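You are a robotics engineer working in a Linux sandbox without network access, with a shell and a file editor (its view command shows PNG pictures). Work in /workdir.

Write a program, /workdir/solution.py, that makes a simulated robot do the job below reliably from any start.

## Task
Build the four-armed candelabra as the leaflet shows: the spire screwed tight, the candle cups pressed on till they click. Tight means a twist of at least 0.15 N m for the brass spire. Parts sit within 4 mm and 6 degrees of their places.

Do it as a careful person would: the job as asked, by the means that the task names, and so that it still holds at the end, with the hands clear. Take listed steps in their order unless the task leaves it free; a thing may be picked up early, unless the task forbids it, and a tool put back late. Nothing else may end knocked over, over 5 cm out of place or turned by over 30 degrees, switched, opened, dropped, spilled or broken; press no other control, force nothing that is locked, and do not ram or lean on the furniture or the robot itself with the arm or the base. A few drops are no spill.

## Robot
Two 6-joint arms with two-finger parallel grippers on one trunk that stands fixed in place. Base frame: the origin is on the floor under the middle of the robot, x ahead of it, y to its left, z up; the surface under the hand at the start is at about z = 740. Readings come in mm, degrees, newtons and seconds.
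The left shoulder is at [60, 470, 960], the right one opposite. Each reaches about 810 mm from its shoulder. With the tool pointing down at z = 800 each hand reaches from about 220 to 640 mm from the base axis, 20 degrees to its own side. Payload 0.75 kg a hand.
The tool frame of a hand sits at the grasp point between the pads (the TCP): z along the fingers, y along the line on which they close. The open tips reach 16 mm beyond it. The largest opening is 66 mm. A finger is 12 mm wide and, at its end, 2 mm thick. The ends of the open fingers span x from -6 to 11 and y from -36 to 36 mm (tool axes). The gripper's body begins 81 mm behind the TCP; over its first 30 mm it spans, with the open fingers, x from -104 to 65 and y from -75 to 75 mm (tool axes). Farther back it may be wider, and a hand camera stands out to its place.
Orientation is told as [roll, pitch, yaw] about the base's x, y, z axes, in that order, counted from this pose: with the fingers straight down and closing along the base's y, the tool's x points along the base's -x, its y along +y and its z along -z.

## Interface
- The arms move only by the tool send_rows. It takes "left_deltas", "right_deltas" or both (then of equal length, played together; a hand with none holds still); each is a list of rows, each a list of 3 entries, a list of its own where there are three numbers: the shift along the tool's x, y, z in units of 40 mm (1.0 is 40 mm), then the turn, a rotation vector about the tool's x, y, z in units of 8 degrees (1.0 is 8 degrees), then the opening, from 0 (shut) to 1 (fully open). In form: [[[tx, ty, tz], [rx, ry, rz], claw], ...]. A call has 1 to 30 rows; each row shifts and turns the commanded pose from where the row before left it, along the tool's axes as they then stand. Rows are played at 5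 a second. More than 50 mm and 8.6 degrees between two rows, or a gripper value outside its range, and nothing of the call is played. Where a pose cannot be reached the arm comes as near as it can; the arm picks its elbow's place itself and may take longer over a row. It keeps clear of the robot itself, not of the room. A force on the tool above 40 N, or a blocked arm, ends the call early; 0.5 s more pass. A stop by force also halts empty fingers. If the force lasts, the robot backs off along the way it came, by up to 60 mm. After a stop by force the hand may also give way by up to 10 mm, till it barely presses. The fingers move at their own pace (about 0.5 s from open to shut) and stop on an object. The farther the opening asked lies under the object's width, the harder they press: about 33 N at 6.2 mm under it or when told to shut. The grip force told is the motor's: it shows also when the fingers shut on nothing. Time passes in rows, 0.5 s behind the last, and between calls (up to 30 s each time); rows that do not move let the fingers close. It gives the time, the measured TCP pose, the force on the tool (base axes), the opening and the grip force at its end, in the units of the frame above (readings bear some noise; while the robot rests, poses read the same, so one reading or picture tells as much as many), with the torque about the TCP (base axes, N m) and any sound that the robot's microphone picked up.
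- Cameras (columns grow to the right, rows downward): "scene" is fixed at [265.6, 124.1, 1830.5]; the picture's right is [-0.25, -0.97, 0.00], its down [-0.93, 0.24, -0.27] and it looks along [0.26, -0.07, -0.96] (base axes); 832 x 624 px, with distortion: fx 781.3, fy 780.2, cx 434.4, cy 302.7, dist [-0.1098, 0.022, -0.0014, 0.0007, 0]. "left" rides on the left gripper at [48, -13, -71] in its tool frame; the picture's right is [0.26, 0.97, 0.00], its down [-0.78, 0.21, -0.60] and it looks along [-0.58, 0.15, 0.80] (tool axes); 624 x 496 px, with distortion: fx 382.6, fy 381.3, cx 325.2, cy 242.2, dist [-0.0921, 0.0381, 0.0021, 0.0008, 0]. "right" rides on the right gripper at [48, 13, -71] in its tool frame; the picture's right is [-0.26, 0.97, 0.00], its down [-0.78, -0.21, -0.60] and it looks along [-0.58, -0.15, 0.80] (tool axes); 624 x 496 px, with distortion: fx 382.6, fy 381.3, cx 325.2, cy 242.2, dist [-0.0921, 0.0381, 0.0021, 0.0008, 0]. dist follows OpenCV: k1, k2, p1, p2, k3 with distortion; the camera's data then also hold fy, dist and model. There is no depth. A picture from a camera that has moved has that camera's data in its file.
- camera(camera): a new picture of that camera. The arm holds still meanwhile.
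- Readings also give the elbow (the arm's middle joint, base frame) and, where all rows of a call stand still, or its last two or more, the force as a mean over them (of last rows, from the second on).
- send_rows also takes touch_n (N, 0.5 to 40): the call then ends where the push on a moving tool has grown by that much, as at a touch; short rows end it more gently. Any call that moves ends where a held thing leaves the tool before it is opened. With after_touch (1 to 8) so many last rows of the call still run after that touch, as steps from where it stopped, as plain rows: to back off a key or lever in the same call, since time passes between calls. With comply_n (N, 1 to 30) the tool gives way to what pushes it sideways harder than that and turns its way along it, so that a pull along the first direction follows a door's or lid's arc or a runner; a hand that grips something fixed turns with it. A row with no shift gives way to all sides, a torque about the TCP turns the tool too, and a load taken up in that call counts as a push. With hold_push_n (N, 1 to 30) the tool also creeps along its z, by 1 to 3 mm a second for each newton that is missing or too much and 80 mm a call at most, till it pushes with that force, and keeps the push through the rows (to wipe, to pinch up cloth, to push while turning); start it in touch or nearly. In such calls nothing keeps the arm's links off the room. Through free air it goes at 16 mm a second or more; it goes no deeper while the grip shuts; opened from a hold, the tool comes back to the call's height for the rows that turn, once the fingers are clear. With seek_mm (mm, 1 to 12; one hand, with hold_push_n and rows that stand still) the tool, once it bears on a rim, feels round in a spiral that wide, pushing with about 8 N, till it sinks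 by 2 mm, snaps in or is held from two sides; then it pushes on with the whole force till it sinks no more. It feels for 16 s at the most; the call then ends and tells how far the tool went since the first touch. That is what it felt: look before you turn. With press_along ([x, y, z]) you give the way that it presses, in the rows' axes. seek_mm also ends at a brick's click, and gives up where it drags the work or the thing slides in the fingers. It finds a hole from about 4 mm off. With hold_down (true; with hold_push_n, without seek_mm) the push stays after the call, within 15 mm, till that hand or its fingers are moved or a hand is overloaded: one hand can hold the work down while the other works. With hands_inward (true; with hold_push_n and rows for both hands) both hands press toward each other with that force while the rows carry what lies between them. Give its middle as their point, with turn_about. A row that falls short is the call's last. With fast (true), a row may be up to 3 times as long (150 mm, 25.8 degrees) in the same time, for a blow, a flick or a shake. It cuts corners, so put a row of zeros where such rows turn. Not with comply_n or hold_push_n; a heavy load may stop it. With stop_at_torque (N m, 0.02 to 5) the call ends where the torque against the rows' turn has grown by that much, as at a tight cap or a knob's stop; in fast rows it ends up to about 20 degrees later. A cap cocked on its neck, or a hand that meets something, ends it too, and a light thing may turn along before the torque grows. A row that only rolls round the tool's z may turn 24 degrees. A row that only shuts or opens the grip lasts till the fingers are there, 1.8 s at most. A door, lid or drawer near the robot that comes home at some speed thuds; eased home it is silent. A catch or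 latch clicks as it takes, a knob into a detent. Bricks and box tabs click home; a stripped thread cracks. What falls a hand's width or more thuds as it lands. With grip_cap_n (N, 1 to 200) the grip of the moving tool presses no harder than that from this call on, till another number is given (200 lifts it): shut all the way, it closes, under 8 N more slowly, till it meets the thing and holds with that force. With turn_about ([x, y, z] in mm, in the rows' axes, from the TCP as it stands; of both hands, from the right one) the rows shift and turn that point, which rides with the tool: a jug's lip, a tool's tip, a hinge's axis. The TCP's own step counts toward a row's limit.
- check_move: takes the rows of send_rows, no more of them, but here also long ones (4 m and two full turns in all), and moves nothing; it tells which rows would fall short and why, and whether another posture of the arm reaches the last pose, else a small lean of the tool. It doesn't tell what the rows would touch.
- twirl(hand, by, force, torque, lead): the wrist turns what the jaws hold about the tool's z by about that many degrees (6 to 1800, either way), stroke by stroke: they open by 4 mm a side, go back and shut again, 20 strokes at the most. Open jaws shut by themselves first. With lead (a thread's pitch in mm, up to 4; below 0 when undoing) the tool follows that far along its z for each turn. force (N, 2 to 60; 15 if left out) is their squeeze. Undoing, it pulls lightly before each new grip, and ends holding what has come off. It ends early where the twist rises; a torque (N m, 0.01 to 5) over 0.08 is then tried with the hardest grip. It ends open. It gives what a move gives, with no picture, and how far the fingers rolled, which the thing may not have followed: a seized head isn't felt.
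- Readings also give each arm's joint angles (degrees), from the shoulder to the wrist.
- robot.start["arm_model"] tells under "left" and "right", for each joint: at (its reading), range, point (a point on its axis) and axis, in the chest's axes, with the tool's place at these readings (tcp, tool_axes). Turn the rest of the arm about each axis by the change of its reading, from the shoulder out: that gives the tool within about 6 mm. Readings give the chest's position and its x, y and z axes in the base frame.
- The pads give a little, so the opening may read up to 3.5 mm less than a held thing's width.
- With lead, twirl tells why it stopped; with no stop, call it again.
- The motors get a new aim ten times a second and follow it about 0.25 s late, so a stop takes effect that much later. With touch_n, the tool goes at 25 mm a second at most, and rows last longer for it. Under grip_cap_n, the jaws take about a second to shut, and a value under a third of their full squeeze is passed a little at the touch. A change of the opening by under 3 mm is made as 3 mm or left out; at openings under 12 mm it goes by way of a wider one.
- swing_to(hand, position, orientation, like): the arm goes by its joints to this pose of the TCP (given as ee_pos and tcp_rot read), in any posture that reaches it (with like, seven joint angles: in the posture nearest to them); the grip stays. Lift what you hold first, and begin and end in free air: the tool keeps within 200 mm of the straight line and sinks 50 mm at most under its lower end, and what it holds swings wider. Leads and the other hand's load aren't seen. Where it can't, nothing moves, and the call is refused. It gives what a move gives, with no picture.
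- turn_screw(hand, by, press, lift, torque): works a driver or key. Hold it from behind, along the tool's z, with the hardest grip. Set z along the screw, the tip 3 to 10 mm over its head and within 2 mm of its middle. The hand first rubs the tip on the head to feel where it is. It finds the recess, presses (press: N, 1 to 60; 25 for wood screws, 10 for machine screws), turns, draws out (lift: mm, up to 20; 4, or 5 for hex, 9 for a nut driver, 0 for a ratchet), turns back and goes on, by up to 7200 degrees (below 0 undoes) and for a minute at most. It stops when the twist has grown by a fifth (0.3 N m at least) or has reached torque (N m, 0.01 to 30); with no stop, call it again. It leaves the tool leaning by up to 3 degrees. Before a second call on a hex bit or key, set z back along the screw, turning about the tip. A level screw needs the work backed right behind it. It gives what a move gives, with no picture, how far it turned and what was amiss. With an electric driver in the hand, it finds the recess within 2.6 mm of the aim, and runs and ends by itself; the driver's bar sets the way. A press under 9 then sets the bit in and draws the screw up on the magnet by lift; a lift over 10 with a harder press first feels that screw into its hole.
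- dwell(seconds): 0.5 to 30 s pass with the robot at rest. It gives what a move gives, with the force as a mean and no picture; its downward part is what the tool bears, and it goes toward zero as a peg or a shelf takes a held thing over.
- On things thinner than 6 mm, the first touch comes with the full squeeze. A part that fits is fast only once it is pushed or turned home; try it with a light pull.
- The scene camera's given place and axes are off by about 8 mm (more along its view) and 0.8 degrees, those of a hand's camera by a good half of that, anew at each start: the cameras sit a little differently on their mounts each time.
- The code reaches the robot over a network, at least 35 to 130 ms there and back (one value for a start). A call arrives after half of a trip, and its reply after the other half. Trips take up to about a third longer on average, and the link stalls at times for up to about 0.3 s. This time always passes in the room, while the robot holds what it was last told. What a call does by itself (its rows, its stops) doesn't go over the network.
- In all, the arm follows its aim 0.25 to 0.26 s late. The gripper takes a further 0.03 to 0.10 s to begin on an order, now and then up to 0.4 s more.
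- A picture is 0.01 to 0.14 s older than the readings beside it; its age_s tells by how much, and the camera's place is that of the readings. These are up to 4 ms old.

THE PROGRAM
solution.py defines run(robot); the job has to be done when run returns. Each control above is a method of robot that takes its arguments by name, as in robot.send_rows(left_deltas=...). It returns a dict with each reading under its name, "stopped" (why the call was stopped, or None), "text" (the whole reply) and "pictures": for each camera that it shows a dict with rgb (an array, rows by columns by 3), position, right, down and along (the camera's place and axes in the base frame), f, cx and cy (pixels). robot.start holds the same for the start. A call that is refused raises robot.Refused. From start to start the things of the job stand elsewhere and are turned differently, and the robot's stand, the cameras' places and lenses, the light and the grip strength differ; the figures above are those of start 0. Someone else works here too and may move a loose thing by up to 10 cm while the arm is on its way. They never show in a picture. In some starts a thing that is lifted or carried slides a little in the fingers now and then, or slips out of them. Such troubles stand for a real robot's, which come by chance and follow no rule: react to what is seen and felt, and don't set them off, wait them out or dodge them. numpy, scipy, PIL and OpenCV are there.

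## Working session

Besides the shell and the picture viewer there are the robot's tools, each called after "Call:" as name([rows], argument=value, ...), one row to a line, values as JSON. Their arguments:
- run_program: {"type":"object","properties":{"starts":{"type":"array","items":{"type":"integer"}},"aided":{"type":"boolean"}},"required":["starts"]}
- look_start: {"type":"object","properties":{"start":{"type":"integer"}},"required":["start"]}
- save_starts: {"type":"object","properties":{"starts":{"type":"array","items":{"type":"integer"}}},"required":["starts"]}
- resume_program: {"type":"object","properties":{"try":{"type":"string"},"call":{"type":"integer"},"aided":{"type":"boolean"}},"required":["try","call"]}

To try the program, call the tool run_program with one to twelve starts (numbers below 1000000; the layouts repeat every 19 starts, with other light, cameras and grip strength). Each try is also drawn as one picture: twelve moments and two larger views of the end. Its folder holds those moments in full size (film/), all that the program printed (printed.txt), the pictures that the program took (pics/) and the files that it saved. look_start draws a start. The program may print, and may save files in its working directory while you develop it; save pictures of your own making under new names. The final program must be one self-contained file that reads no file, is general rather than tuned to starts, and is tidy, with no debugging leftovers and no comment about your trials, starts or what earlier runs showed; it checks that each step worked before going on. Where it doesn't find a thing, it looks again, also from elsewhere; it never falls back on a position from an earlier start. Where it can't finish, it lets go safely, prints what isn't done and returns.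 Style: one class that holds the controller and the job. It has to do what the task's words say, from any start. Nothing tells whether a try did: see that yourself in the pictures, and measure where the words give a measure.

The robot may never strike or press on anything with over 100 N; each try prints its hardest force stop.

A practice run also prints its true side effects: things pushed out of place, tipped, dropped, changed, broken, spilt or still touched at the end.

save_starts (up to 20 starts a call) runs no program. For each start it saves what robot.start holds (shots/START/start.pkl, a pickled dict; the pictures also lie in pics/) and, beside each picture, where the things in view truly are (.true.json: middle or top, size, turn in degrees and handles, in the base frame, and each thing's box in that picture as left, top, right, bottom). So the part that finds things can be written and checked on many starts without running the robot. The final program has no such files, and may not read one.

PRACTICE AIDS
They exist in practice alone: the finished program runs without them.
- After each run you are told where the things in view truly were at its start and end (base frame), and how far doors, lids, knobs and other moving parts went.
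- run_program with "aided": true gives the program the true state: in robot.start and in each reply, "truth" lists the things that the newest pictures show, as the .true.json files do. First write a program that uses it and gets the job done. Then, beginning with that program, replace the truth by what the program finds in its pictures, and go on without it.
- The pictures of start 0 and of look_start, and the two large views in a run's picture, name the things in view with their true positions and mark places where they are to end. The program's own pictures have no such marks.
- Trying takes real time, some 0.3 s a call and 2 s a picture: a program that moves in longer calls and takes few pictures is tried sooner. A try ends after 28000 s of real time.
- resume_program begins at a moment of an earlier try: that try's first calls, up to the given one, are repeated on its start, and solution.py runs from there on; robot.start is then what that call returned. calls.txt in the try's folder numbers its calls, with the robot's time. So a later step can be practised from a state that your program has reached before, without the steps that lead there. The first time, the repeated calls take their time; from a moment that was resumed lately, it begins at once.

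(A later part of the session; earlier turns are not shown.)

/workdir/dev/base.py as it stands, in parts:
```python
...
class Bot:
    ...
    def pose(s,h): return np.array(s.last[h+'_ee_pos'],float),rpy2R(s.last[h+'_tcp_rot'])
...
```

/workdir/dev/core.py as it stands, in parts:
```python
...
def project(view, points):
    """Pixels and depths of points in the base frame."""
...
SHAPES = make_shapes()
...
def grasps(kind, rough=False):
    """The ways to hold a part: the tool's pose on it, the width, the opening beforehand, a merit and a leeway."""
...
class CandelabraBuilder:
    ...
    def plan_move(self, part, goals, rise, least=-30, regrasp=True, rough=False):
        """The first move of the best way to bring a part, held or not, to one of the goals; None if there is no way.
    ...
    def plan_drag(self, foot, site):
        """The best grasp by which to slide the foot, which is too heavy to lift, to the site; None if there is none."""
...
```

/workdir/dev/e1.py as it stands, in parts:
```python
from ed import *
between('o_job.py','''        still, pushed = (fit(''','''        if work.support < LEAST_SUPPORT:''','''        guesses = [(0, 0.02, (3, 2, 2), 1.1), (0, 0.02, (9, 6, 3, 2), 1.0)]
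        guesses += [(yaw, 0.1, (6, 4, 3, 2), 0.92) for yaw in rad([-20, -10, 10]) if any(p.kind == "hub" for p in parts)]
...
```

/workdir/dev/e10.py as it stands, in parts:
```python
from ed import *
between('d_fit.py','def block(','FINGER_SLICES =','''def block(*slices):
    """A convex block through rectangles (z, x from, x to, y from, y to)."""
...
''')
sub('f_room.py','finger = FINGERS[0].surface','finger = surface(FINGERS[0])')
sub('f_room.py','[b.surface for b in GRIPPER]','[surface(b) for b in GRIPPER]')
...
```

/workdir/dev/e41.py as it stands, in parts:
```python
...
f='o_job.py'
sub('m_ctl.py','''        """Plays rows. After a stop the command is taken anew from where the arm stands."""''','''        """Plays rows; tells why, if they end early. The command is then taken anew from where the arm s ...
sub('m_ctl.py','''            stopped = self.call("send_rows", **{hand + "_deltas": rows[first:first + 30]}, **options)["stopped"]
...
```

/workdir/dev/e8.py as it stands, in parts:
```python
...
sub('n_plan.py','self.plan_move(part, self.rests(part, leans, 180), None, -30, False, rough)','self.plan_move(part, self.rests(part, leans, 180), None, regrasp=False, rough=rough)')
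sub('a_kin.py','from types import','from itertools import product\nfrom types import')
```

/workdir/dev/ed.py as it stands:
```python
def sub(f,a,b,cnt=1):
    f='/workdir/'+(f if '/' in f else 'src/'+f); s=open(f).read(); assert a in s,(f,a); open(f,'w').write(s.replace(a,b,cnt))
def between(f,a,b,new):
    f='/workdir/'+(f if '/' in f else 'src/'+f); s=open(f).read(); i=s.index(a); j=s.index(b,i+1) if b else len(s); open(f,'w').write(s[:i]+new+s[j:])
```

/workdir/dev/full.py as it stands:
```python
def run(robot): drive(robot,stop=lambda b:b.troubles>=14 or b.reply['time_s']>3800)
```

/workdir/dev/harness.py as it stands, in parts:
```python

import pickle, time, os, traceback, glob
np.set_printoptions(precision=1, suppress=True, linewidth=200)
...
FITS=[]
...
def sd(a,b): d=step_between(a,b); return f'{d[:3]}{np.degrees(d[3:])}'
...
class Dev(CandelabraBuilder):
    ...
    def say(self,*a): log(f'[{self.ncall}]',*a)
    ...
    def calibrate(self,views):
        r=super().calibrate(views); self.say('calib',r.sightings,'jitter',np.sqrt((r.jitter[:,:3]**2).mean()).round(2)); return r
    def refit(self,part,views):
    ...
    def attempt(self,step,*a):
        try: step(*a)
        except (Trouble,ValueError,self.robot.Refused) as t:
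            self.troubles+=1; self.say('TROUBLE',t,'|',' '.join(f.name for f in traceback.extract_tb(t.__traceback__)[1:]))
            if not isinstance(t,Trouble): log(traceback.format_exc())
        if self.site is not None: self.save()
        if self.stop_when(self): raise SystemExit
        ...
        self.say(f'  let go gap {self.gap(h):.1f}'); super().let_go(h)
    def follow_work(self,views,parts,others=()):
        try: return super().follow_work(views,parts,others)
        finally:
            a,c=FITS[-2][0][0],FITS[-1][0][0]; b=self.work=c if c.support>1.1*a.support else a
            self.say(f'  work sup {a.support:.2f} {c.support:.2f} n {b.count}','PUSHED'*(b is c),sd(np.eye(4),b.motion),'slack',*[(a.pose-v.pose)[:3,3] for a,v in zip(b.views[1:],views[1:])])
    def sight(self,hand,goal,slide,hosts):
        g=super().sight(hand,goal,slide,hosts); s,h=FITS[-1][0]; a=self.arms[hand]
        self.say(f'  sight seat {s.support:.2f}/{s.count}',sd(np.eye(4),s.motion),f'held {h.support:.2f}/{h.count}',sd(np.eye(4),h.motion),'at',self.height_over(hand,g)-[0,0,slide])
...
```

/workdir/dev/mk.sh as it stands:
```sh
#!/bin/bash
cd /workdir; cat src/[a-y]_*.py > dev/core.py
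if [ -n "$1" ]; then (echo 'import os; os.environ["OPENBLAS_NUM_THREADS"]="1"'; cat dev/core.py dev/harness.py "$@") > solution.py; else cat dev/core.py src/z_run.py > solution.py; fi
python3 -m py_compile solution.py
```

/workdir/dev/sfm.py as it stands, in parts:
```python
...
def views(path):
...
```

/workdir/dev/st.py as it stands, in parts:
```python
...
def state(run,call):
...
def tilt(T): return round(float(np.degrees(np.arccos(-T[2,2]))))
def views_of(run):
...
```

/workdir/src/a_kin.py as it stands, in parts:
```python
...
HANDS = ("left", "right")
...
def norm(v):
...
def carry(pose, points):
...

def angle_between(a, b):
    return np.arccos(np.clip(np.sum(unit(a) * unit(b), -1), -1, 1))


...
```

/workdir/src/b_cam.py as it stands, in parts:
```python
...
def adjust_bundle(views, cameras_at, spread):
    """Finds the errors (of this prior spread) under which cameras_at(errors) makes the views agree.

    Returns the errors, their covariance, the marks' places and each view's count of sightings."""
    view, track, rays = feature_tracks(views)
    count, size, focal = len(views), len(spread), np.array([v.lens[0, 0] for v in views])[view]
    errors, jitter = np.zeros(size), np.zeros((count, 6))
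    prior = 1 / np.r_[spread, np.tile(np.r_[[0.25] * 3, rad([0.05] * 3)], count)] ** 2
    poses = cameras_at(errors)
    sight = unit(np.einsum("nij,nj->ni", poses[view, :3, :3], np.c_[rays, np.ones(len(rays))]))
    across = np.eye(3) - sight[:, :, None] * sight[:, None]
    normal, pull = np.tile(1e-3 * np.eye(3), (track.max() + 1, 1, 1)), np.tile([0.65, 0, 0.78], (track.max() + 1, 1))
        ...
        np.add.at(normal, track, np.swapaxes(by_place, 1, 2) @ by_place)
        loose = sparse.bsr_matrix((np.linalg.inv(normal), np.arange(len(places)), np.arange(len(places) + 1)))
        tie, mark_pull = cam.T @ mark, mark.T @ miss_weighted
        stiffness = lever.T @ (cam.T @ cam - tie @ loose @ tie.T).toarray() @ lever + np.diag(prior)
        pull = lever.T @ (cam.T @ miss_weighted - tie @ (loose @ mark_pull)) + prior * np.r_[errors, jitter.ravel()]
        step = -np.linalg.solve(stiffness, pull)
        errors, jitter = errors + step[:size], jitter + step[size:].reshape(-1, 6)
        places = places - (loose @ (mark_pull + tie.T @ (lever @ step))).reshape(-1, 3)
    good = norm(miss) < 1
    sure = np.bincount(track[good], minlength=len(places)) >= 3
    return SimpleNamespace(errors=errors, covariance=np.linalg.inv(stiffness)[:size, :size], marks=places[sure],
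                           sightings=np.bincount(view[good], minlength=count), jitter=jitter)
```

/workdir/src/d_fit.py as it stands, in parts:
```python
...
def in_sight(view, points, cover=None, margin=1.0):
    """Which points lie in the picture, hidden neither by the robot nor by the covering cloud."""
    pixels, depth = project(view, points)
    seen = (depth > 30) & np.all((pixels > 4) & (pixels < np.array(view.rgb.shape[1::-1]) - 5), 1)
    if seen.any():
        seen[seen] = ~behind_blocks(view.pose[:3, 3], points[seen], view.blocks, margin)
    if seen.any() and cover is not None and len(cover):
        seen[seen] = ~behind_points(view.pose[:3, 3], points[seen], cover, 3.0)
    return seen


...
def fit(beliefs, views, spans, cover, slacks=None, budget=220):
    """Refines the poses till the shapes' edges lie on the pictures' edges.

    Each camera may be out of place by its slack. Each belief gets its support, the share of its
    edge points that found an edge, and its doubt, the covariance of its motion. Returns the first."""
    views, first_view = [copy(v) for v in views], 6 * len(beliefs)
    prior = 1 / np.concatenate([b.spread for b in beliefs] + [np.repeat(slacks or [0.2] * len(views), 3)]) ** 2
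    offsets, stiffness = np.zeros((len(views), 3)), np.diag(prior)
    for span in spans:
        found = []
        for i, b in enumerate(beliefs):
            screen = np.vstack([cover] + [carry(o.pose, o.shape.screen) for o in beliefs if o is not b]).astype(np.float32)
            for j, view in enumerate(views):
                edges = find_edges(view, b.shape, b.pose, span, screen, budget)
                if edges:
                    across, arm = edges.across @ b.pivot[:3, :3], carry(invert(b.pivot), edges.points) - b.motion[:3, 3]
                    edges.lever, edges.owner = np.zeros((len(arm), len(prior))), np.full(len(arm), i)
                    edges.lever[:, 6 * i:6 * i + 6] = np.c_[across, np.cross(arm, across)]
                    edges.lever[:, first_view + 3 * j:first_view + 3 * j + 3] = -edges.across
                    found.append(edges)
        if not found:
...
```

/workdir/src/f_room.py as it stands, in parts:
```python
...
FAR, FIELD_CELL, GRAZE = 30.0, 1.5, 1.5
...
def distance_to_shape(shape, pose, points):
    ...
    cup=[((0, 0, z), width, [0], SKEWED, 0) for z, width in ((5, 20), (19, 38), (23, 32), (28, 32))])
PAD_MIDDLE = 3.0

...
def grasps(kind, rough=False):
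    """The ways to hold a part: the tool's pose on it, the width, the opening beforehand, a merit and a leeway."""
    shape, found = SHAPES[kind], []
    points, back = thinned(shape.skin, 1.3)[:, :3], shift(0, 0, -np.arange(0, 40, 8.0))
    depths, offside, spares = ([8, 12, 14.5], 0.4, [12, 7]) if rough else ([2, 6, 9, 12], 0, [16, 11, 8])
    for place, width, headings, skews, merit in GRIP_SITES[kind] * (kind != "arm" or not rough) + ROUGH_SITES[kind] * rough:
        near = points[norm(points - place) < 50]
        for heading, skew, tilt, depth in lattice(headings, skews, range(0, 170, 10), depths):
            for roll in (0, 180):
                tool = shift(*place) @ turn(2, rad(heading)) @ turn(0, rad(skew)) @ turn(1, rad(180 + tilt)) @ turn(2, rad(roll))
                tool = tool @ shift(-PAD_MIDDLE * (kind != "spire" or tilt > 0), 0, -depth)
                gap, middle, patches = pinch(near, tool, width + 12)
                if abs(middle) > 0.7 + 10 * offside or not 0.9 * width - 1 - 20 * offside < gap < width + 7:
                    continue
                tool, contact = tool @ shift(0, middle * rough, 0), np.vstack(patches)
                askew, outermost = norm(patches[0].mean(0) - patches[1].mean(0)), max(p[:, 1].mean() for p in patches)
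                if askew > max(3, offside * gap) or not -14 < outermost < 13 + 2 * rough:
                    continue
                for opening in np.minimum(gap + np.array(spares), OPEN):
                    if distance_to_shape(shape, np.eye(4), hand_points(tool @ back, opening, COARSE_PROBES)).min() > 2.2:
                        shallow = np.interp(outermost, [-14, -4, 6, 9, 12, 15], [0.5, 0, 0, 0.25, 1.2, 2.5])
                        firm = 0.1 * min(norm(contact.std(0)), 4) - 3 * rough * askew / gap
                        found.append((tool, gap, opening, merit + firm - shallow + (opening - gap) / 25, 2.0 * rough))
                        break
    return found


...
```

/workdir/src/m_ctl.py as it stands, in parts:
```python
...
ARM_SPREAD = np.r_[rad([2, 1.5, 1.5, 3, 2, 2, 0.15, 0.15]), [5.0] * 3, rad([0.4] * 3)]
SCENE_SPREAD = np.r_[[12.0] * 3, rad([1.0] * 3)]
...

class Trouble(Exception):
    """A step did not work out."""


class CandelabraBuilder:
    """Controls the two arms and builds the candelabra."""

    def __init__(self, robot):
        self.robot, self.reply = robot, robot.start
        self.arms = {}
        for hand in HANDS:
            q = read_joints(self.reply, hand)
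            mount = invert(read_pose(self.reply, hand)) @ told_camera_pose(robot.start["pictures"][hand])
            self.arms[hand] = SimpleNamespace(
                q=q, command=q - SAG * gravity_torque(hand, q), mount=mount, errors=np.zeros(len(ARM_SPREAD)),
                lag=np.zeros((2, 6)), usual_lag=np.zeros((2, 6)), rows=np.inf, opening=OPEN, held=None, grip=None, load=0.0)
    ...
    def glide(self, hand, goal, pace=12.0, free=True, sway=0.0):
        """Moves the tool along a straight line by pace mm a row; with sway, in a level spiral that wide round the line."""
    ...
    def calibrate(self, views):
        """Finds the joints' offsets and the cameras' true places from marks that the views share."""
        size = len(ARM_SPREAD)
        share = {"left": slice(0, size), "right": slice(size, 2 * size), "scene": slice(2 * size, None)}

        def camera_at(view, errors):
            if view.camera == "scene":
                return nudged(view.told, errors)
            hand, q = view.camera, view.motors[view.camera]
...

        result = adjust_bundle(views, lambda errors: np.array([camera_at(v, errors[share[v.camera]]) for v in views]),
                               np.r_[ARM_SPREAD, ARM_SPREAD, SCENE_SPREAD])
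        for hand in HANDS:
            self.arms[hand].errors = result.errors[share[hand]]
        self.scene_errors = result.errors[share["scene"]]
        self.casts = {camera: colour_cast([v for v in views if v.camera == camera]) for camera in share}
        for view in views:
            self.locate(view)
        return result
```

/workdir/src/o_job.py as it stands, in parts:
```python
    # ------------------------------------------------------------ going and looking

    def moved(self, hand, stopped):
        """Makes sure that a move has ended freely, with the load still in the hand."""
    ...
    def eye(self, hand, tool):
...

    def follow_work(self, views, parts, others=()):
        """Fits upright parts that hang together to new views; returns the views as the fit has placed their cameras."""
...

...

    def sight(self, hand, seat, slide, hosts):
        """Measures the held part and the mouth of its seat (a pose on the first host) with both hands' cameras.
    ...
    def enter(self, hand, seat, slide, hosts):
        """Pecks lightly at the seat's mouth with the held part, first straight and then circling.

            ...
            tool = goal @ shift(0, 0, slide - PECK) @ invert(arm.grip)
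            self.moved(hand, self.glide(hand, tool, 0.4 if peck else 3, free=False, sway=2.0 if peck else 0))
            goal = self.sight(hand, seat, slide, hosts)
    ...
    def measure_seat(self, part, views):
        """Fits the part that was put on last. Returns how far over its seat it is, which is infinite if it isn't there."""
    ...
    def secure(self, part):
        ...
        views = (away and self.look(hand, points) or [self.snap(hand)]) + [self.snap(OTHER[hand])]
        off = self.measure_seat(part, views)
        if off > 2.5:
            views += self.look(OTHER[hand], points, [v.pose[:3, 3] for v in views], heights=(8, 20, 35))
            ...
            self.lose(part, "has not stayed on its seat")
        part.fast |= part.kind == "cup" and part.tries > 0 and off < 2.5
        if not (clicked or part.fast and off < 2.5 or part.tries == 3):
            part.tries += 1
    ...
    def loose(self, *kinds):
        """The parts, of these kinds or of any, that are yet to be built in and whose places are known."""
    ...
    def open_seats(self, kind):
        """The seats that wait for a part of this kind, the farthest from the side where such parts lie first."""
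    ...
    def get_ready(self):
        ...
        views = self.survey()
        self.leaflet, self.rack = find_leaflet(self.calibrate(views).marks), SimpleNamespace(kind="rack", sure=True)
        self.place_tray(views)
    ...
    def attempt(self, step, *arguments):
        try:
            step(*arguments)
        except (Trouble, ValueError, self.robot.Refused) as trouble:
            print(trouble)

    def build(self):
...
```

```bash
cd /workdir/dev; cat > e2.py <<'E'
from ed import *
import re,glob
sub('f_room.py','''                        found.append((tool, gap, opening, merit + firm - shallow + (opening - gap) / 25, 2.0 * rough))''',
'''                        blinding = np.interp(distance_to_shape(shape, np.eye(4), carry(tool, LENSES)).min(), [20, FAR], [1.5, 0])
                        found.append((tool, gap, opening, merit + firm - shallow - blinding + (opening - gap) / 25, 2.0 * rough))''')
sub('f_room.py','PAD_MIDDLE = 3.0','PAD_MIDDLE, LENSES = 3.0, np.array([[48.0, -13, -71], [48, 13, -71]])')
sub('o_job.py','''            self.moved(hand, self.glide(hand, tool, 0.4 if peck else 3, free=False, sway=2.0 if peck else 0))''',
'''            pace, sway = (0.4, 2.0) if peck or arm.held.failures % 2 else (3.0, 0.0)
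            self.moved(hand, self.glide(hand, tool, pace, free=False, sway=sway))''')
sub('o_job.py','''"""Pecks lightly at the seat's mouth with the held part, first straight and then circling.''','''"""Pecks lightly at the seat's mouth with the held part, straight or, after a miss, circling.''')
sub('o_job.py','''        off = self.measure_seat(part, views)
        if off > 2.5:''','''        off, allowed = self.measure_seat(part, views), 4.0 if part.kind == "spire" else 2.5
        if off > allowed:''')
sub('o_job.py','part.tries > 0 and off < 2.5','part.tries > 0 and off < allowed')
sub('o_job.py','part.fast and off < 2.5 or','part.fast and off < allowed or')
sub('m_ctl.py','''class Trouble(Exception):
    """A step did not work out."""


''','')
sub('m_ctl.py','''    """Controls the two arms and builds the candelabra."""''','''    """Controls the two arms and builds the candelabra.

    A step that does not work out raises RuntimeError; build then goes on from the state in which it has left things."""''')
sub('o_job.py','''        try:
            step(*arguments)
        except (Trouble, ValueError, self.robot.Refused) as trouble:
            print(trouble)''','''        """Runs one step, and tells what went wrong in it."""
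        try:
            step(*arguments)
        except Exception as trouble:
            print(f"Setback: {trouble}")''')
for f in glob.glob('/workdir/src/*.py'):
    s=open(f).read(); open(f,'w').write(re.sub(r'\bTrouble\b','RuntimeError',s))
sub('dev/harness.py','import pickle, time','Trouble=RuntimeError\nimport pickle, time')
sub('dev/harness.py','except (Trouble,ValueError,self.robot.Refused) as t:','except Exception as t:')
sub('dev/harness.py','if not isinstance(t,Trouble):','if type(t) is not Trouble:')
between('dev/harness.py','    def follow_work(','    def sight(','''    def follow_work(self,views,parts,others=()):
        n=5 if any(p.kind=='hub' for p in parts) else 2; start=parts[0].pose
        try: return super().follow_work(views,parts,others)
        finally:
            fs=[f[0][0] for f in FITS[-n:]]; i=int(np.argmax([f.support*c for f,c in zip(fs,(1.1,1,.92,.92,.92))])); b=self.work=fs[i]
            self.say('  work sup',*[f'{f.support:.2f}' for f in fs],f'n {b.count}',['','PUSHED','TURNED','TURNED','TURNED'][i],sd(start,b.pose),'slack',*[(a.pose-v.pose)[:3,3] for a,v in zip(b.views[1:],views[1:])])
''')
sub('dev/harness.py',"self.say('calib',r.sightings,'jitter',np.sqrt((r.jitter[:,:3]**2).mean()).round(2))","self.say('calib',len(r))")
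# leftovers
between('a_kin.py','def angle_between','# ------','')
sub('b_cam.py','''    Returns the errors, their covariance, the marks' places and each view's count of sightings."""''','''    Returns the errors and the places of the marks that three views or more agree on."""''')
between('b_cam.py','    good = norm(miss) < 1',None,'''    return errors, places[np.bincount(track[norm(miss) < 1], minlength=len(places)) >= 3]
''')
sub('m_ctl.py','''        """Finds the joints' offsets and the cameras' true places from marks that the views share."""''','''        """Finds the joints' offsets and the cameras' true places from marks that the views share. Returns the marks."""''')
between('m_ctl.py','        result = adjust_bundle','        self.casts = {camera','''        found, marks = adjust_bundle(views, lambda errors: np.array([camera_at(v, errors[share[v.camera]]) for v in views]),
                                     np.r_[ARM_SPREAD, ARM_SPREAD, SCENE_SPREAD])
        for hand in HANDS:
            self.arms[hand].errors = found[share[hand]]
        self.scene_errors = found[share["scene"]]
''')
sub('m_ctl.py','        return result','        return marks')
sub('o_job.py','self.calibrate(views).marks','self.calibrate(views)')
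sub('d_fit.py','''    Each camera may be out of place by its slack. Each belief gets its support, the share of its
    edge points that found an edge, and its doubt, the covariance of its motion. Returns the first."""''','''    Each camera may be out of place by its slack. Each belief gets its support, the share of its
    edge points that found an edge, and the views as their cameras were placed. Returns the first."""''')
sub('d_fit.py','    offsets, stiffness = np.zeros((len(views), 3)), np.diag(prior)','    offsets = np.zeros((len(views), 3))')
sub('d_fit.py','''    for i, b in enumerate(beliefs):
        b.doubt, b.views = np.linalg.inv(stiffness)[6 * i:6 * i + 6, 6 * i:6 * i + 6], views
''','''    for b in beliefs:
        b.views = views
''')
E
python e2.py; grep -n "\.doubt" ../src/[a-f]_*.py; cd ..; bash dev/mk.sh; cat > dev/unused.py <<'E'
import ast,re,collections,builtins
s=open('/workdir/solution.py').read(); t=ast.parse(s)
loads=collections.Counter(n.id for n in ast.walk(t) if isinstance(n,ast.Name) and isinstance(n.ctx,ast.Load))
attrs=collections.Counter(n.attr for n in ast.walk(t) if isinstance(n,ast.Attribute) and isinstance(n.ctx,ast.Load))
top=set()
for n in t.body:
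    if isinstance(n,(ast.FunctionDef,ast.ClassDef)): top.add(n.name)
    elif isinstance(n,ast.Assign): top|={x.id for tg in n.targets for x in ast.walk(tg) if isinstance(x,ast.Name)}
    elif isinstance(n,(ast.Import,ast.ImportFrom)): top|={(a.asname or a.name) for a in n.names}
print('unused top',[x for x in top if not loads[x]])
for c in t.body:
    if isinstance(c,ast.ClassDef): print('unused methods',[m.name for m in c.body if isinstance(m,ast.FunctionDef) and not attrs[m.name]])
for f in ast.walk(t):
    if isinstance(f,ast.FunctionDef):
        st={n.id for n in ast.walk(f) if isinstance(n,ast.Name) and isinstance(n.ctx,ast.Store)}|{a.arg for g in ast.walk(f) if isinstance(g,(ast.FunctionDef,ast.Lambda)) for a in g.args.args+g.args.kwonlyargs+[x for x in (g.args.vararg,g.args.kwarg) if x]}|{g.name for g in ast.walk(f) if isinstance(g,(ast.FunctionDef,ast.ExceptHandler))}
        ld={n.id for n in ast.walk(f) if isinstance(n,ast.Name) and isinstance(n.ctx,ast.Load)}
        u=st-ld-{'_','self',f.name,None}
        if u: print('unused in',f.name,u)
        und=ld-st-top-set(dir(builtins))
        if und and f.col_offset<=4 and (f.col_offset==0 or any(f in c.body for c in t.body if isinstance(c,ast.ClassDef))): print('undefined in',f.name,und)
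kw=collections.Counter(k.arg for n in ast.walk(t) if isinstance(n,ast.Call) and getattr(n.func,'id','')=='SimpleNamespace' for k in n.keywords)
sa={n.attr for n in ast.walk(t) if isinstance(n,ast.Attribute) and isinstance(n.ctx,ast.Store)}
print('unread attrs',[k for k in set(kw)|sa if k and not attrs[k]])
print('max line',max(map(len,s.split('\n'))),'lines',s.count('\n'),'over130',sum(len(l)>130 for l in s.split('\n')))
E
python dev/unused.py
```

```text
unused top ['run']
unused methods ['__init__']
unused in find_edges {'depth'}
unused in fit {'offset'}
unread attrs ['pixel', 'owner']
max line 143 lines 2367 over130 13
```

```bash
cd /workdir/dev; python - <<'E'
from ed import *
sub('d_fit.py','''    pixels, depth = project(view, points)
    step = project''','''    pixels = project(view, points)[0]
    step = project''')
E
cd ..; bash dev/mk.sh dev/full.py; cd dev; python - <<'E'
from st import *
t=time.time()
for k in SHAPES:
    if k!='rack': print(k,len(grasps(k)),len(grasps(k,True)),end=' | ')
print(time.time()-t)
get,ks=views_of('038_start89'); b=state('038_start89',398); p0=b.built[0].pose; b.follow_work([get(399),get(400)],b.built[:-1]); print(sd(p0,b.built[0].pose))
b=state('038_start89',876); m=b.plan_move(b.loose('arm')[0],b.open_seats('arm')[0][None],34); print(m.grasp[:3,3],m.score)
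b=state('038_start89',45); m=b.plan_drag(b.loose('foot')[0],b.site); print(m.grasp[:3,3],tilt(b.loose('foot')[0].pose@m.grasp),m.score)
E
grep "take foot" ../runs/038_start89/log.txt; df -h /workdir | tail -1; du -sh ../runs
```

```text
foot 115 95 | stem 229 1024 | hub 466 720 | knop 136 1091 | spire 393 1423 | arm 3552 2473 | pan 136 306 | cup 333 2303 | 12.203777074813843
[ 0.  -0.1 -1.2][ -0.    0.  -11.4]
[ 6.5  0.  16.6] 0.0017084279397372448
[-0.2  0.  51.6] 60 0.94087890625
[45] take foot [428. -48. 754.] left tilt 60 at [-0.  0. 52.] w 6.1 score 0.9 seat t=251
/dev/vda        252G   13G   70G  15% /
11G	../runs
```

Call:
run_program(starts=[96,97,99,100,101,102,106,109,113,105])

```text
start 96: the program ran to its end; ended at 1717 s after 953 calls; force stops 0; side effects: none; picture: runs/039_start96/film.png
truly, at the start (base frame, mm): candelabra foot middle [490.0, 21.0, 845.0], turned 89.0 degrees; baluster stem middle [617.0, 425.0, 760.0], turned -170.0 degrees; four-way hub middle [608.0, 244.0, 772.0], turned -46.0 degrees; copper knop middle [567.0, -93.0, 769.0], turned 164.0 degrees; scroll arm middle [439.0, 373.0, 754.0], turned -31.0 degrees; drip pan middle [446.0, -178.0, 765.0], turned -91.0 degrees; scroll arm middle [434.0, 222.0, 760.0], turned -124.0 degrees; drip pan middle [445.0, -268.0, 765.0], turned -91.0 degrees; scroll arm middle [444.0, 149.0, 760.0], turned -162.0 degrees; drip pan middle [531.0, -180.0, 765.0], turned -91.0 degrees; scroll arm middle [485.0, 186.0, 794.0], turned 179.0 degrees; drip pan middle [530.0, -270.0, 765.0], turned -91.0 degrees; brass spire middle [614.0, -28.0, 763.0], turned -16.0 degrees; candle cup middle [602.0, -210.0, 765.0], turned 123.0 degrees; candle cup middle [630.0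, 54.0, 765.0], turned -156.0 degrees; candle cup middle [423.0, -119.0, 765.0], turned -36.0 degrees
truly, at the end (base frame, mm): candelabra foot middle [323.0, 17.0, 833.0], turned 90.0 degrees; baluster stem middle [323.0, 16.0, 807.0], turned -32.0 degrees; four-way hub middle [323.0, 16.0, 860.0], turned -90.0 degrees; copper knop middle [323.0, 17.0, 897.0], turned -120.0 degrees; scroll arm middle [323.0, 83.0, 875.0], turned 90.0 degrees; drip pan middle [222.0, 17.0, 893.0], turned 128.0 degrees; scroll arm middle [257.0, 17.0, 875.0], turned 180.0 degrees; drip pan middle [323.0, -85.0, 893.0], turned 180.0 degrees; scroll arm middle [389.0, 16.0, 875.0], turned 0.0 degrees; drip pan middle [323.0, 118.0, 893.0], turned 11.0 degrees; scroll arm middle [323.0, -50.0, 875.0], turned -90.0 degrees; drip pan middle [424.0, 15.0, 893.0], turned 50.0 degrees; brass spire middle [323.0, 17.0, 943.0], turned -74.0 degrees; candle cup middle [426.0, 17.0, 917.0], turned -82.0 degrees; candle cup middle [323.0, 119.0, 917.0], turned 89.0 degrees; candle cup middle [323.0, -85.0, 917.0], turned -75.0 degrees
The candelabra is built.

start 97: the program ran to its end; ended at 1801 s after 997 calls; force stops 0; side effects: none; picture: runs/039_start97/film.png
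truly, at the start (base frame, mm): candelabra foot middle [520.0, -41.0, 845.0], turned -79.0 degrees; baluster stem middle [633.0, 353.0, 785.0], turned -41.0 degrees; four-way hub middle [464.0, 363.0, 771.0], turned 174.0 degrees; copper knop middle [552.0, 150.0, 769.0], turned -176.0 degrees; scroll arm middle [402.0, 159.0, 757.0], turned 98.0 degrees; drip pan middle [454.0, -194.0, 765.0], turned -89.0 degrees; scroll arm middle [628.0, 219.0, 758.0], turned 153.0 degrees; drip pan middle [456.0, -284.0, 765.0], turned -89.0 degrees; scroll arm middle [480.0, 221.0, 794.0], turned -179.0 degrees; drip pan middle [539.0, -193.0, 765.0], turned -89.0 degrees; scroll arm middle [508.0, 92.0, 760.0], turned 113.0 degrees; drip pan middle [541.0, -283.0, 765.0], turned -89.0 degrees; brass spire middle [558.0, 104.0, 762.0], turned 127.0 degrees; candle cup middle [630.0, -39.0, 765.0], turned 122.0 degrees; candle cup middle [641.0, 36.0, 765.0], turned 156.0 degrees; candle cup middle [595.0, -332.0, 765.0], turned 53.0 degrees
truly, at the end (base frame, mm): candelabra foot middle [328.0, 4.0, 833.0], turned -92.0 degrees; baluster stem middle [329.0, 4.0, 807.0], turned -88.0 degrees; four-way hub middle [328.0, 4.0, 860.0], turned 86.0 degrees; copper knop middle [328.0, 4.0, 897.0], turned 122.0 degrees; scroll arm middle [262.0, 8.0, 875.0], turned 176.0 degrees; drip pan middle [228.0, 11.0, 893.0], turned 123.0 degrees; scroll arm middle [394.0, 0.0, 875.0], turned -4.0 degrees; drip pan middle [321.0, -97.0, 893.0], turned 175.0 degrees; scroll arm middle [324.0, -62.0, 875.0], turned -94.0 degrees; drip pan middle [336.0, 106.0, 893.0], turned 9.0 degrees; scroll arm middle [333.0, 70.0, 875.0], turned 86.0 degrees; drip pan middle [430.0, -3.0, 893.0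], turned 19.0 degrees; brass spire middle [328.0, 4.0, 943.0], turned -14.0 degrees; candle cup middle [335.0, 106.0, 917.0], turned -71.0 degrees; candle cup middle [430.0, -3.0, 917.0], turned 53.0 degrees; candle cup middle [227.0, 10.0, 917.0], turned -97.0 degrees
The candelabra is built.

start 99: the program ran to its end; ended at 1738 s after 973 calls; force stops 0; side effects: none; picture: runs/039_start99/film.png
truly, at the start (base frame, mm): candelabra foot middle [389.0, 35.0, 842.0], turned 48.0 degrees; baluster stem middle [611.0, 316.0, 785.0], turned -90.0 degrees; four-way hub middle [606.0, 231.0, 772.0], turned -45.0 degrees; copper knop middle [599.0, 139.0, 769.0], turned 81.0 degrees; scroll arm middle [478.0, 429.0, 748.0], turned -24.0 degrees; drip pan middle [451.0, -194.0, 765.0], turned -90.0 degrees; scroll arm middle [483.0, 271.0, 794.0], turned 180.0 degrees; drip pan middle [451.0, -284.0, 765.0], turned -90.0 degrees; scroll arm middle [483.0, 221.0, 794.0], turned 180.0 degrees; drip pan middle [536.0, -194.0, 765.0], turned -90.0 degrees; scroll arm middle [403.0, -129.0, 755.0], turned 34.0 degrees; drip pan middle [536.0, -284.0, 765.0], turned -90.0 degrees; brass spire middle [570.0, 58.0, 762.0], turned -9.0 degrees; candle cup middle [621.0, 23.0, 765.0], turned 9.0 degrees; candle cup middle [561.0, -18.0, 765.0], turned 51.0 degrees; candle cup middle [660.0, -256.0, 759.0], turned 47.0 degrees
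truly, at the end (base frame, mm): candelabra foot middle [321.0, 13.0, 833.0], turned 82.0 degrees; baluster stem middle [321.0, 12.0, 807.0], turned -131.0 degrees; four-way hub middle [321.0, 13.0, 860.0], turned -96.0 degrees; copper knop middle [321.0, 13.0, 897.0], turned 87.0 degrees; scroll arm middle [328.0, 79.0, 875.0], turned 84.0 degrees; drip pan middle [220.0, 23.0, 893.0], turned -97.0 degrees; scroll arm middle [255.0, 19.0, 875.0], turned 174.0 degrees; drip pan middle [311.0, -88.0, 893.0], turned -133.0 degrees; scroll arm middle [387.0, 6.0, 875.0], turned -6.0 degrees; drip pan middle [332.0, 113.0, 893.0], turned -144.0 degrees; scroll arm middle [315.0, -53.0, 875.0], turned -96.0 degrees; drip pan middle [422.0, 3.0, 893.0], turned 14.0 degrees; brass spire middle [321.0, 13.0, 943.0], turned 47.0 degrees; candle cup middle [311.0, -89.0, 917.0], turned -43.0 degrees; candle cup middle [331.0, 114.0, 917.0], turned 87.0 degrees; candle cup middle [423.0, 3.0, 917.0], turned 80.0 degrees
The candelabra is built.

start 100: the program ran to its end; ended at 2285 s after 1191 calls; force stops 0; side effects: none; picture: runs/039_start100/film.png
truly, at the start (base frame, mm): candelabra foot middle [412.0, -12.0, 845.0], turned -39.0 degrees; baluster stem middle [575.0, 352.0, 785.0], turned 42.0 degrees; four-way hub middle [606.0, 231.0, 772.0], turned -45.0 degrees; copper knop middle [550.0, 124.0, 769.0], turned 3.0 degrees; scroll arm middle [492.0, 336.0, 760.0], turned -134.0 degrees; drip pan middle [451.0, -194.0, 765.0], turned -90.0 degrees; scroll arm middle [484.0, 271.0, 794.0], turned 180.0 degrees; drip pan middle [451.0, -284.0, 765.0], turned -90.0 degrees; scroll arm middle [483.0, 221.0, 794.0], turned 180.0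 degrees; drip pan middle [536.0, -194.0, 765.0], turned -90.0 degrees; scroll arm middle [435.0, 172.0, 758.0], turned 21.0 degrees; drip pan middle [536.0, -284.0, 765.0], turned -90.0 degrees; brass spire middle [668.0, 85.0, 753.0], turned -55.0 degrees; candle cup middle [611.0, -70.0, 765.0], turned -24.0 degrees; candle cup middle [687.0, -190.0, 753.0], turned -131.0 degrees; candle cup middle [662.0, -298.0, 759.0], turned 27.0 degrees
truly, at the end (base frame, mm): candelabra foot middle [327.0, 22.0, 833.0], turned 1.0 degrees; baluster stem middle [328.0, 22.0, 807.0], turned 5.0 degrees; four-way hub middle [327.0, 22.0, 860.0], turned -89.0 degrees; copper knop middle [328.0, 22.0, 897.0], turned 62.0 degrees; scroll arm middle [261.0, 21.0, 875.0], turned -179.0 degrees; drip pan middle [225.0, 21.0, 893.0], turned -160.0 degrees; scroll arm middle [393.0, 23.0, 875.0], turned 1.0 degrees; drip pan middle [328.0, -79.0, 893.0], turned 179.0 degrees; scroll arm middle [328.0, -44.0, 875.0], turned -89.0 degrees; drip pan middle [326.0, 124.0, 893.0], turned -129.0 degrees; scroll arm middle [326.0, 88.0, 875.0], turned 91.0 degrees; drip pan middle [429.0, 24.0, 893.0], turned 0.0 degrees; brass spire middle [327.0, 22.0, 943.0], turned -161.0 degrees; candle cup middle [325.0, 123.0, 918.0], turned -128.0 degrees; candle cup middle [429.0, 24.0, 917.0], turned 47.0 degrees; candle cup middle [329.0, -80.0, 917.0], turned -92.0 degrees
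The candelabra is built.

start 101: the program ran to its end; ended at 2383 s after 1144 calls; force stops 0; side effects: none; picture: runs/039_start101/film.png
truly, at the start (base frame, mm): candelabra foot middle [424.0, 62.0, 845.0], turned 153.0 degrees; baluster stem middle [515.0, 433.0, 758.0], turned 178.0 degrees; four-way hub middle [606.0, 231.0, 772.0], turned -45.0 degrees; copper knop middle [546.0, -13.0, 769.0], turned 136.0 degrees; scroll arm middle [439.0, 333.0, 760.0], turned 172.0 degrees; drip pan middle [451.0, -194.0, 765.0], turned -90.0 degrees; scroll arm middle [483.0, 271.0, 794.0], turned 180.0 degrees; drip pan middle [451.0, -284.0, 765.0], turned -90.0 degrees; scroll arm middle [454.0, 193.0, 760.0], turned 165.0 degrees; drip pan middle [536.0, -194.0, 765.0], turned -90.0 degrees; scroll arm middle [630.0, 330.0, 756.0], turned 93.0 degrees; drip pan middle [536.0, -284.0, 765.0], turned -90.0 degrees; brass spire middle [627.0, 38.0, 763.0], turned 166.0 degrees; candle cup middle [624.0, -26.0, 765.0], turned 53.0 degrees; candle cup middle [616.0, -204.0, 771.0], turned -90.0 degrees; candle cup middle [687.0, -287.0, 753.0], turned -31.0 degrees
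truly, at the end (base frame, mm): candelabra foot middle [329.0, 12.0, 833.0], turned 179.0 degrees; baluster stem middle [330.0, 12.0, 807.0], turned 4.0 degrees; four-way hub middle [329.0, 12.0, 860.0], turned -90.0 degrees; copper knop middle [330.0, 13.0, 897.0], turned 178.0 degrees; scroll arm middle [329.0, 78.0, 875.0], turned 90.0 degrees; drip pan middle [228.0, 12.0, 893.0], turned -143.0 degrees; scroll arm middle [329.0, -54.0, 875.0], turned -90.0 degrees; drip pan middle [227.0, 12.0, 903.0], turned 173.0 degrees; scroll arm middle [263.0, 12.0, 875.0], turned -180.0 degrees; drip pan middle [329.0, 113.0, 893.0], turned 10.0 degrees; scroll arm middle [395.0, 12.0, 876.0], turned 0.0 degrees; drip pan middle [431.0, 11.0, 893.0], turned -157.0 degrees; brass spire middle [329.0, 12.0, 943.0], turned -77.0 degrees; candle cup middle [624.0, -27.0, 765.0], turned 52.0 degrees; candle cup middle [616.0, -205.0, 771.0], turned -90.0 degrees; candle cup middle [687.0, -287.0, 753.0], turned -31.0 degrees
Not done: 1 x pan not built in; 4 x cup not built in

start 102: the program ran to its end; ended at 1812 s after 1050 calls; force stops 0; side effects: none; picture: runs/039_start102/film.png
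truly, at the start (base frame, mm): candelabra foot middle [507.0, -108.0, 845.0], turned 171.0 degrees; baluster stem middle [441.0, 325.0, 773.0], turned -162.0 degrees; four-way hub middle [606.0, 181.0, 772.0], turned -45.0 degrees; copper knop middle [540.0, 77.0, 769.0], turned -91.0 degrees; scroll arm middle [507.0, 269.0, 781.0], turned 79.0 degrees; drip pan middle [451.0, -244.0, 765.0], turned -90.0 degrees; scroll arm middle [614.0, 312.0, 757.0], turned 72.0 degrees; drip pan middle [451.0, -334.0, 765.0], turned -90.0 degrees; scroll arm middle [483.0, 54.0, 760.0], turned 160.0 degrees; drip pan middle [536.0, -244.0, 765.0], turned -90.0 degrees; scroll arm middle [402.0, 128.0, 755.0], turned -12.0 degrees; drip pan middle [536.0, -334.0, 765.0], turned -90.0 degrees; brass spire middle [613.0, -97.0, 763.0], turned 74.0 degrees; candle cup middle [613.0, 21.0, 765.0], turned 146.0 degrees; candle cup middle [596.0, -311.0, 765.0], turned 114.0 degrees; candle cup middle [573.0, -428.0, 758.0], turned -104.0 degrees
truly, at the end (base frame, mm): candelabra foot middle [328.0, 1.0, 833.0], turned 172.0 degrees; baluster stem middle [329.0, 1.0, 807.0], turned 151.0 degrees; four-way hub middle [329.0, 1.0, 860.0], turned -98.0 degrees; copper knop middle [328.0, 0.0, 897.0], turned -40.0 degrees; scroll arm middle [263.0, 10.0, 875.0], turned 172.0 degrees; drip pan middle [229.0, 16.0, 893.0], turned 151.0 degrees; scroll arm middle [394.0, -9.0, 875.0], turned -8.0 degrees; drip pan middle [314.0, -99.0, 893.0], turned -151.0 degrees; scroll arm middle [319.0, -65.0, 875.0], turned -98.0 degrees; drip pan middle [342.0, 101.0, 893.0], turned -143.0 degrees; scroll arm middle [338.0, 66.0, 875.0], turned 82.0 degrees; drip pan middle [429.0, -14.0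, 893.0], turned -139.0 degrees; brass spire middle [328.0, 1.0, 943.0], turned -152.0 degrees; candle cup middle [314.0, -101.0, 917.0], turned 69.0 degrees; candle cup middle [429.0, -14.0, 917.0], turned -1.0 degrees; candle cup middle [227.0, 16.0, 917.0], turned -72.0 degrees
The candelabra is built.

start 106: the program ran to its end; ended at 2772 s after 1457 calls; force stops 0; side effects: none; picture: runs/039_start106/film.png
truly, at the start (base frame, mm): candelabra foot middle [452.0, -170.0, 845.0], turned -95.0 degrees; baluster stem middle [744.0, 316.0, 758.0], turned -109.0 degrees; four-way hub middle [606.0, 131.0, 772.0], turned -45.0 degrees; copper knop middle [565.0, -107.0, 769.0], turned -31.0 degrees; scroll arm middle [515.0, 299.0, 748.0], turned -145.0 degrees; drip pan middle [451.0, -294.0, 765.0], turned -90.0 degrees; scroll arm middle [448.0, 149.0, 760.0], turned 95.0 degrees; drip pan middle [451.0, -384.0, 765.0], turned -90.0 degrees; scroll arm middle [539.0, -49.0, 760.0], turned 143.0 degrees; drip pan middle [536.0, -294.0, 765.0], turned -90.0 degrees; scroll arm middle [450.0, 60.0, 760.0], turned -156.0 degrees; drip pan middle [536.0, -384.0, 765.0], turned -90.0 degrees; brass spire middle [667.0, -57.0, 752.0], turned 27.0 degrees; candle cup middle [643.0, -72.0, 764.0], turned 141.0 degrees; candle cup middle [690.0, -92.0, 752.0], turned 103.0 degrees; candle cup middle [616.0, -364.0, 771.0], turned -90.0 degrees
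truly, at the end (base frame, mm): candelabra foot middle [315.0, 6.0, 833.0], turned -100.0 degrees; baluster stem middle [316.0, 6.0, 807.0], turned 100.0 degrees; four-way hub middle [315.0, 6.0, 860.0], turned 171.0 degrees; copper knop middle [315.0, 6.0, 897.0], turned -8.0 degrees; scroll arm middle [326.0, 71.0, 875.0], turned 81.0 degrees; drip pan middle [215.0, 23.0, 893.0], turned -92.0 degrees; scroll arm middle [250.0, 17.0, 875.0], turned 171.0 degrees; drip pan middle [298.0, -94.0, 893.0], turned 160.0 degrees; scroll arm middle [380.0, -5.0, 875.0], turned -9.0 degrees; drip pan middle [332.0, 107.0, 893.0], turned 20.0 degrees; scroll arm middle [304.0, -59.0, 875.0], turned -99.0 degrees; drip pan middle [416.0, -10.0, 893.0], turned -166.0 degrees; brass spire middle [315.0, 6.0, 943.0], turned 34.0 degrees; candle cup middle [214.0, 23.0, 917.0], turned 110.0 degrees; candle cup middle [299.0, -95.0, 917.0], turned -169.0 degrees; candle cup middle [332.0, 106.0, 917.0], turned 19.0 degrees
The candelabra is built.

start 109: the program ran to its end; ended at 1885 s after 967 calls; force stops 0; side effects: none; picture: runs/039_start109/film.png
truly, at the start (base frame, mm): candelabra foot middle [394.0, -5.0, 843.0], turned 100.0 degrees; baluster stem middle [718.0, 274.0, 758.0], turned 85.0 degrees; four-way hub middle [606.0, 181.0, 772.0], turned -45.0 degrees; copper knop middle [622.0, -48.0, 769.0], turned 17.0 degrees; scroll arm middle [588.0, 294.0, 758.0], turned -128.0 degrees; drip pan middle [451.0, -244.0, 765.0], turned -90.0 degrees; scroll arm middle [394.0, 210.0, 754.0], turned 19.0 degrees; drip pan middle [451.0, -334.0, 765.0], turned -90.0 degrees; scroll arm middle [483.0, 171.0, 794.0], turned 180.0 degrees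; drip pan middle [536.0, -244.0, 765.0], turned -90.0 degrees; scroll arm middle [483.0, 121.0, 794.0], turned 180.0 degrees; drip pan middle [536.0, -334.0, 765.0], turned -90.0 degrees; brass spire middle [690.0, -201.0, 750.0], turned 85.0 degrees; candle cup middle [520.0, -145.0, 765.0], turned 113.0 degrees; candle cup middle [531.0, -81.0, 765.0], turned -162.0 degrees; candle cup middle [541.0, -431.0, 757.0], turned -98.0 degrees
truly, at the end (base frame, mm): candelabra foot middle [329.0, 0.0, 833.0], turned 86.0 degrees; baluster stem middle [329.0, 1.0, 807.0], turned 6.0 degrees; four-way hub middle [329.0, 0.0, 860.0], turned -95.0 degrees; copper knop middle [329.0, 0.0, 897.0], turned 78.0 degrees; scroll arm middle [263.0, 6.0, 875.0], turned 175.0 degrees; drip pan middle [429.0, -10.0, 893.0], turned 167.0 degrees; scroll arm middle [335.0, 66.0, 875.0], turned 85.0 degrees; drip pan middle [227.0, 9.0, 893.0], turned -95.0 degrees; scroll arm middle [395.0, -6.0, 875.0], turned -5.0 degrees; drip pan middle [357.0, 87.0, 745.0], turned 79.0 degrees; scroll arm middle [322.0, -66.0, 875.0], turned -95.0 degrees; drip pan middle [339.0, 102.0, 893.0], turned -143.0 degrees; brass spire middle [329.0, 0.0, 943.0], turned 145.0 degrees; candle cup middle [520.0, -144.0, 765.0], turned 114.0 degrees; candle cup middle [531.0, -80.0, 765.0], turned -160.0 degrees; candle cup middle [540.0, -431.0, 757.0], turned -102.0 degrees
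Not done: 1 x pan not built in; 4 x cup not built in

start 113: the program ran to its end; ended at 2805 s after 1447 calls; force stops 0; side effects: none; picture: runs/039_start113/film.png
truly, at the start (base frame, mm): candelabra foot middle [438.0, -92.0, 845.0], turned -153.0 degrees; baluster stem middle [594.0, 323.0, 773.0], turned 6.0 degrees; four-way hub middle [659.0, 219.0, 770.0], turned 176.0 degrees; copper knop middle [558.0, 96.0, 769.0], turned -15.0 degrees; scroll arm middle [487.0, 345.0, 748.0], turned -166.0 degrees; drip pan middle [451.0, -244.0, 765.0], turned -90.0 degrees; scroll arm middle [445.0, 47.0, 760.0], turned 137.0 degrees; drip pan middle [451.0, -334.0, 765.0], turned -90.0 degrees; scroll arm middle [483.0, 171.0, 794.0], turned 180.0 degrees; drip pan middle [536.0, -244.0, 765.0], turned -90.0 degrees; scroll arm middle [574.0, 198.0, 760.0], turned 106.0 degrees; drip pan middle [536.0, -334.0, 765.0], turned -90.0 degrees; brass spire middle [596.0, 33.0, 763.0], turned -140.0 degrees; candle cup middle [601.0, -170.0, 765.0], turned -47.0 degrees; candle cup middle [669.0, -213.0, 753.0], turned 65.0 degrees; candle cup middle [663.0, -314.0, 759.0], turned 15.0 degrees
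truly, at the end (base frame, mm): candelabra foot middle [324.0, 4.0, 833.0], turned 179.0 degrees; baluster stem middle [324.0, 4.0, 807.0], turned -4.0 degrees; four-way hub middle [324.0, 4.0, 860.0], turned 89.0 degrees; copper knop middle [323.0, 5.0, 897.0], turned -89.0 degrees; scroll arm middle [258.0, 6.0, 875.0], turned 179.0 degrees; drip pan middle [222.0, 6.0, 893.0], turned 150.0 degrees; scroll arm middle [325.0, 70.0, 875.0], turned 89.0 degrees; drip pan middle [322.0, -97.0, 893.0], turned -137.0 degrees; scroll arm middle [322.0, -62.0, 875.0], turned -91.0 degrees; drip pan middle [326.0, 106.0, 893.0], turned 18.0 degrees; scroll arm middle [390.0, 3.0, 875.0], turned -1.0 degrees; drip pan middle [426.0, 2.0, 893.0], turned -155.0 degrees; brass spire middle [324.0, 4.0, 943.0], turned -77.0 degrees; candle cup middle [326.0, 106.0, 917.0], turned -158.0 degrees; candle cup middle [322.0, -98.0, 917.0], turned 107.0 degrees; candle cup middle [221.0, 6.0, 917.0], turned -72.0 degrees
The candelabra is built.

start 105: the program ran to its end; ended at 1896 s after 1068 calls; force stops 0; side effects: none; picture: runs/039_start105/film.png
truly, at the start (base frame, mm): candelabra foot middle [388.0, -98.0, 842.0], turned -122.0 degrees; baluster stem middle [328.0, 184.0, 758.0], turned 110.0 degrees; four-way hub middle [606.0, 131.0, 772.0], turned -45.0 degrees; copper knop middle [531.0, 18.0, 769.0], turned -97.0 degrees; scroll arm middle [437.0, 300.0, 748.0], turned -106.0 degrees; drip pan middle [451.0, -294.0, 765.0], turned -90.0 degrees; scroll arm middle [483.0, 171.0, 794.0], turned 180.0 degrees; drip pan middle [451.0, -384.0, 765.0], turned -90.0 degrees; scroll arm middle [583.0, 277.0, 754.0], turned -51.0 degrees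; drip pan middle [536.0, -294.0, 765.0], turned -90.0 degrees; scroll arm middle [442.0, 108.0, 760.0], turned -97.0 degrees; drip pan middle [536.0, -384.0, 765.0], turned -90.0 degrees; brass spire middle [599.0, -173.0, 763.0], turned 176.0 degrees; candle cup middle [620.0, 29.0, 764.0], turned 85.0 degrees; candle cup middle [534.0, -67.0, 765.0], turned -120.0 degrees; candle cup middle [393.0, -238.0, 757.0], turned -131.0 degrees
truly, at the end (base frame, mm): candelabra foot middle [324.0, 5.0, 833.0], turned -94.0 degrees; baluster stem middle [324.0, 4.0, 807.0], turned 97.0 degrees; four-way hub middle [324.0, 5.0, 860.0], turned -94.0 degrees; copper knop middle [324.0, 5.0, 897.0], turned -86.0 degrees; scroll arm middle [328.0, 71.0, 875.0], turned 86.0 degrees; drip pan middle [222.0, 13.0, 893.0], turned 145.0 degrees; scroll arm middle [390.0, 0.0, 875.0], turned -4.0 degrees; drip pan middle [316.0, -96.0, 893.0], turned 72.0 degrees; scroll arm middle [258.0, 10.0, 875.0], turned 176.0 degrees; drip pan middle [331.0, 105.0, 893.0], turned 25.0 degrees; scroll arm middle [319.0, -61.0, 875.0], turned -94.0 degrees; drip pan middle [425.0, -2.0, 893.0], turned -163.0 degrees; brass spire middle [324.0, 5.0, 943.0], turned 59.0 degrees; candle cup middle [223.0, 13.0, 918.0], turned -33.0 degrees; candle cup middle [316.0, -98.0, 917.0], turned -111.0 degrees; candle cup middle [331.0, 107.0, 917.0], turned -60.0 degrees
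The candelabra is built.
```

```bash
cd /workdir; grep -H "TROUBLE\|RETAKE\|SHOVE\|TURNED\|Error" runs/039_*/log.txt | cut -c9-200 | sed 's/.log.txt//'
```

```text
_start100:[193] SHOVE spire [697.  94. 751.] left [  2.3 140.    0.2] 54
_start100:[281] TROUBLE the spire has slipped out | advance deliver set_down set_down travel go moved
_start100:[1118] TROUBLE the cup has slipped out | advance deliver set_down set_down travel go moved
_start101:[382] TROUBLE the arm has shifted in the fingers | advance deliver install put_on cross_sight cross_sight sight sight check_slip
_start101:[718] TROUBLE the pan has slipped out | advance deliver install put_on drive_home slide_on slide_on moved
_start101:[810] TROUBLE the pan is not where it was | advance fetch free_up take take refit refit lose
_start101:[955] RETAKE pan left 19 [-2.  1. 12.]
_start102:[264]   work sup 0.17 0.18 0.17 0.24 0.17 n 345 TURNED [ 0.8 -0.5 -0.2][-0.   0.1 -7.3] slack
_start102:[706] TROUBLE the pan has shifted in the fingers | advance deliver install put_on enter enter sight sight check_slip
_start102:[753] TROUBLE the pan has shifted in the fingers | advance deliver install put_on cross_sight cross_sight sight sight check_slip
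_start105:[914] RETAKE cup left 72 [ 4.  2. 26.]
_start106:[272] SHOVE spire [683. -82. 756.] right [  -0.5 -140.    -0.6] 44
_start106:[327] SHOVE spire [ 664. -197.  756.] right [  -0.4 -147.    -0.7] 30
_start106:[382] TROUBLE the spire was missed by the fingers | advance fetch free_up take take close_on close_on lose
_start106:[403] SHOVE spire [ 663. -221.  758.] right [  -0.5 -147.    -0.4] 30
_start106:[804] RETAKE arm right 2 [75.  1. 23.]
_start106:[813] TROUBLE the foot is not where it was | advance secure measure_seat measure_seat follow_work follow_work
_start106:[855] RETAKE arm right 62 [ 7.  0. 15.]
_start106:[1026] TROUBLE the arm has shifted in the fingers | advance deliver install put_on cross_sight cross_sight sight sight check_slip
_start109:[730] TROUBLE the pan has slipped out | advance deliver install put_on enter enter moved
_start109:[865] TROUBLE no pan can be taken | advance fetch free_up
_start109:[901] TROUBLE no pan can be taken | advance fetch free_up
_start109:[934] TROUBLE no pan can be taken | advance fetch free_up
_start109:[967] TROUBLE no pan can be taken | advance fetch free_up
_start113:[115] TROUBLE the stem has slipped out | advance deliver install put_on travel go moved
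_start113:[330] TROUBLE the spire has slipped out | advance deliver install put_on travel go moved
_start113:[411] TROUBLE the spire has slipped out | advance deliver set_down set_down travel go moved
_start113:[485] TROUBLE the spire is not where it was | advance fetch take take refit refit lose
_start113:[913] TROUBLE the arm has shifted in the fingers | advance deliver install put_on cross_sight cross_sight sight sight check_slip
_start113:[1214] TROUBLE the cup has shifted in the fingers | advance deliver install put_on cross_sight cross_sight sight sight check_slip
_start113:[1339] SHOVE cup [ 659. -195.  751.] right [   0.9 -164.    -0.3] 30
_start97:[613] TROUBLE the arm has slipped out | advance fetch lift moved
_start99:[818] TROUBLE the cup has shifted in the fingers | advance deliver install put_on enter enter sight sight check_slip
_start99:[890] SHOVE cup [622.  38. 756.] left [-55.7 -31.4   0.2] 50
```

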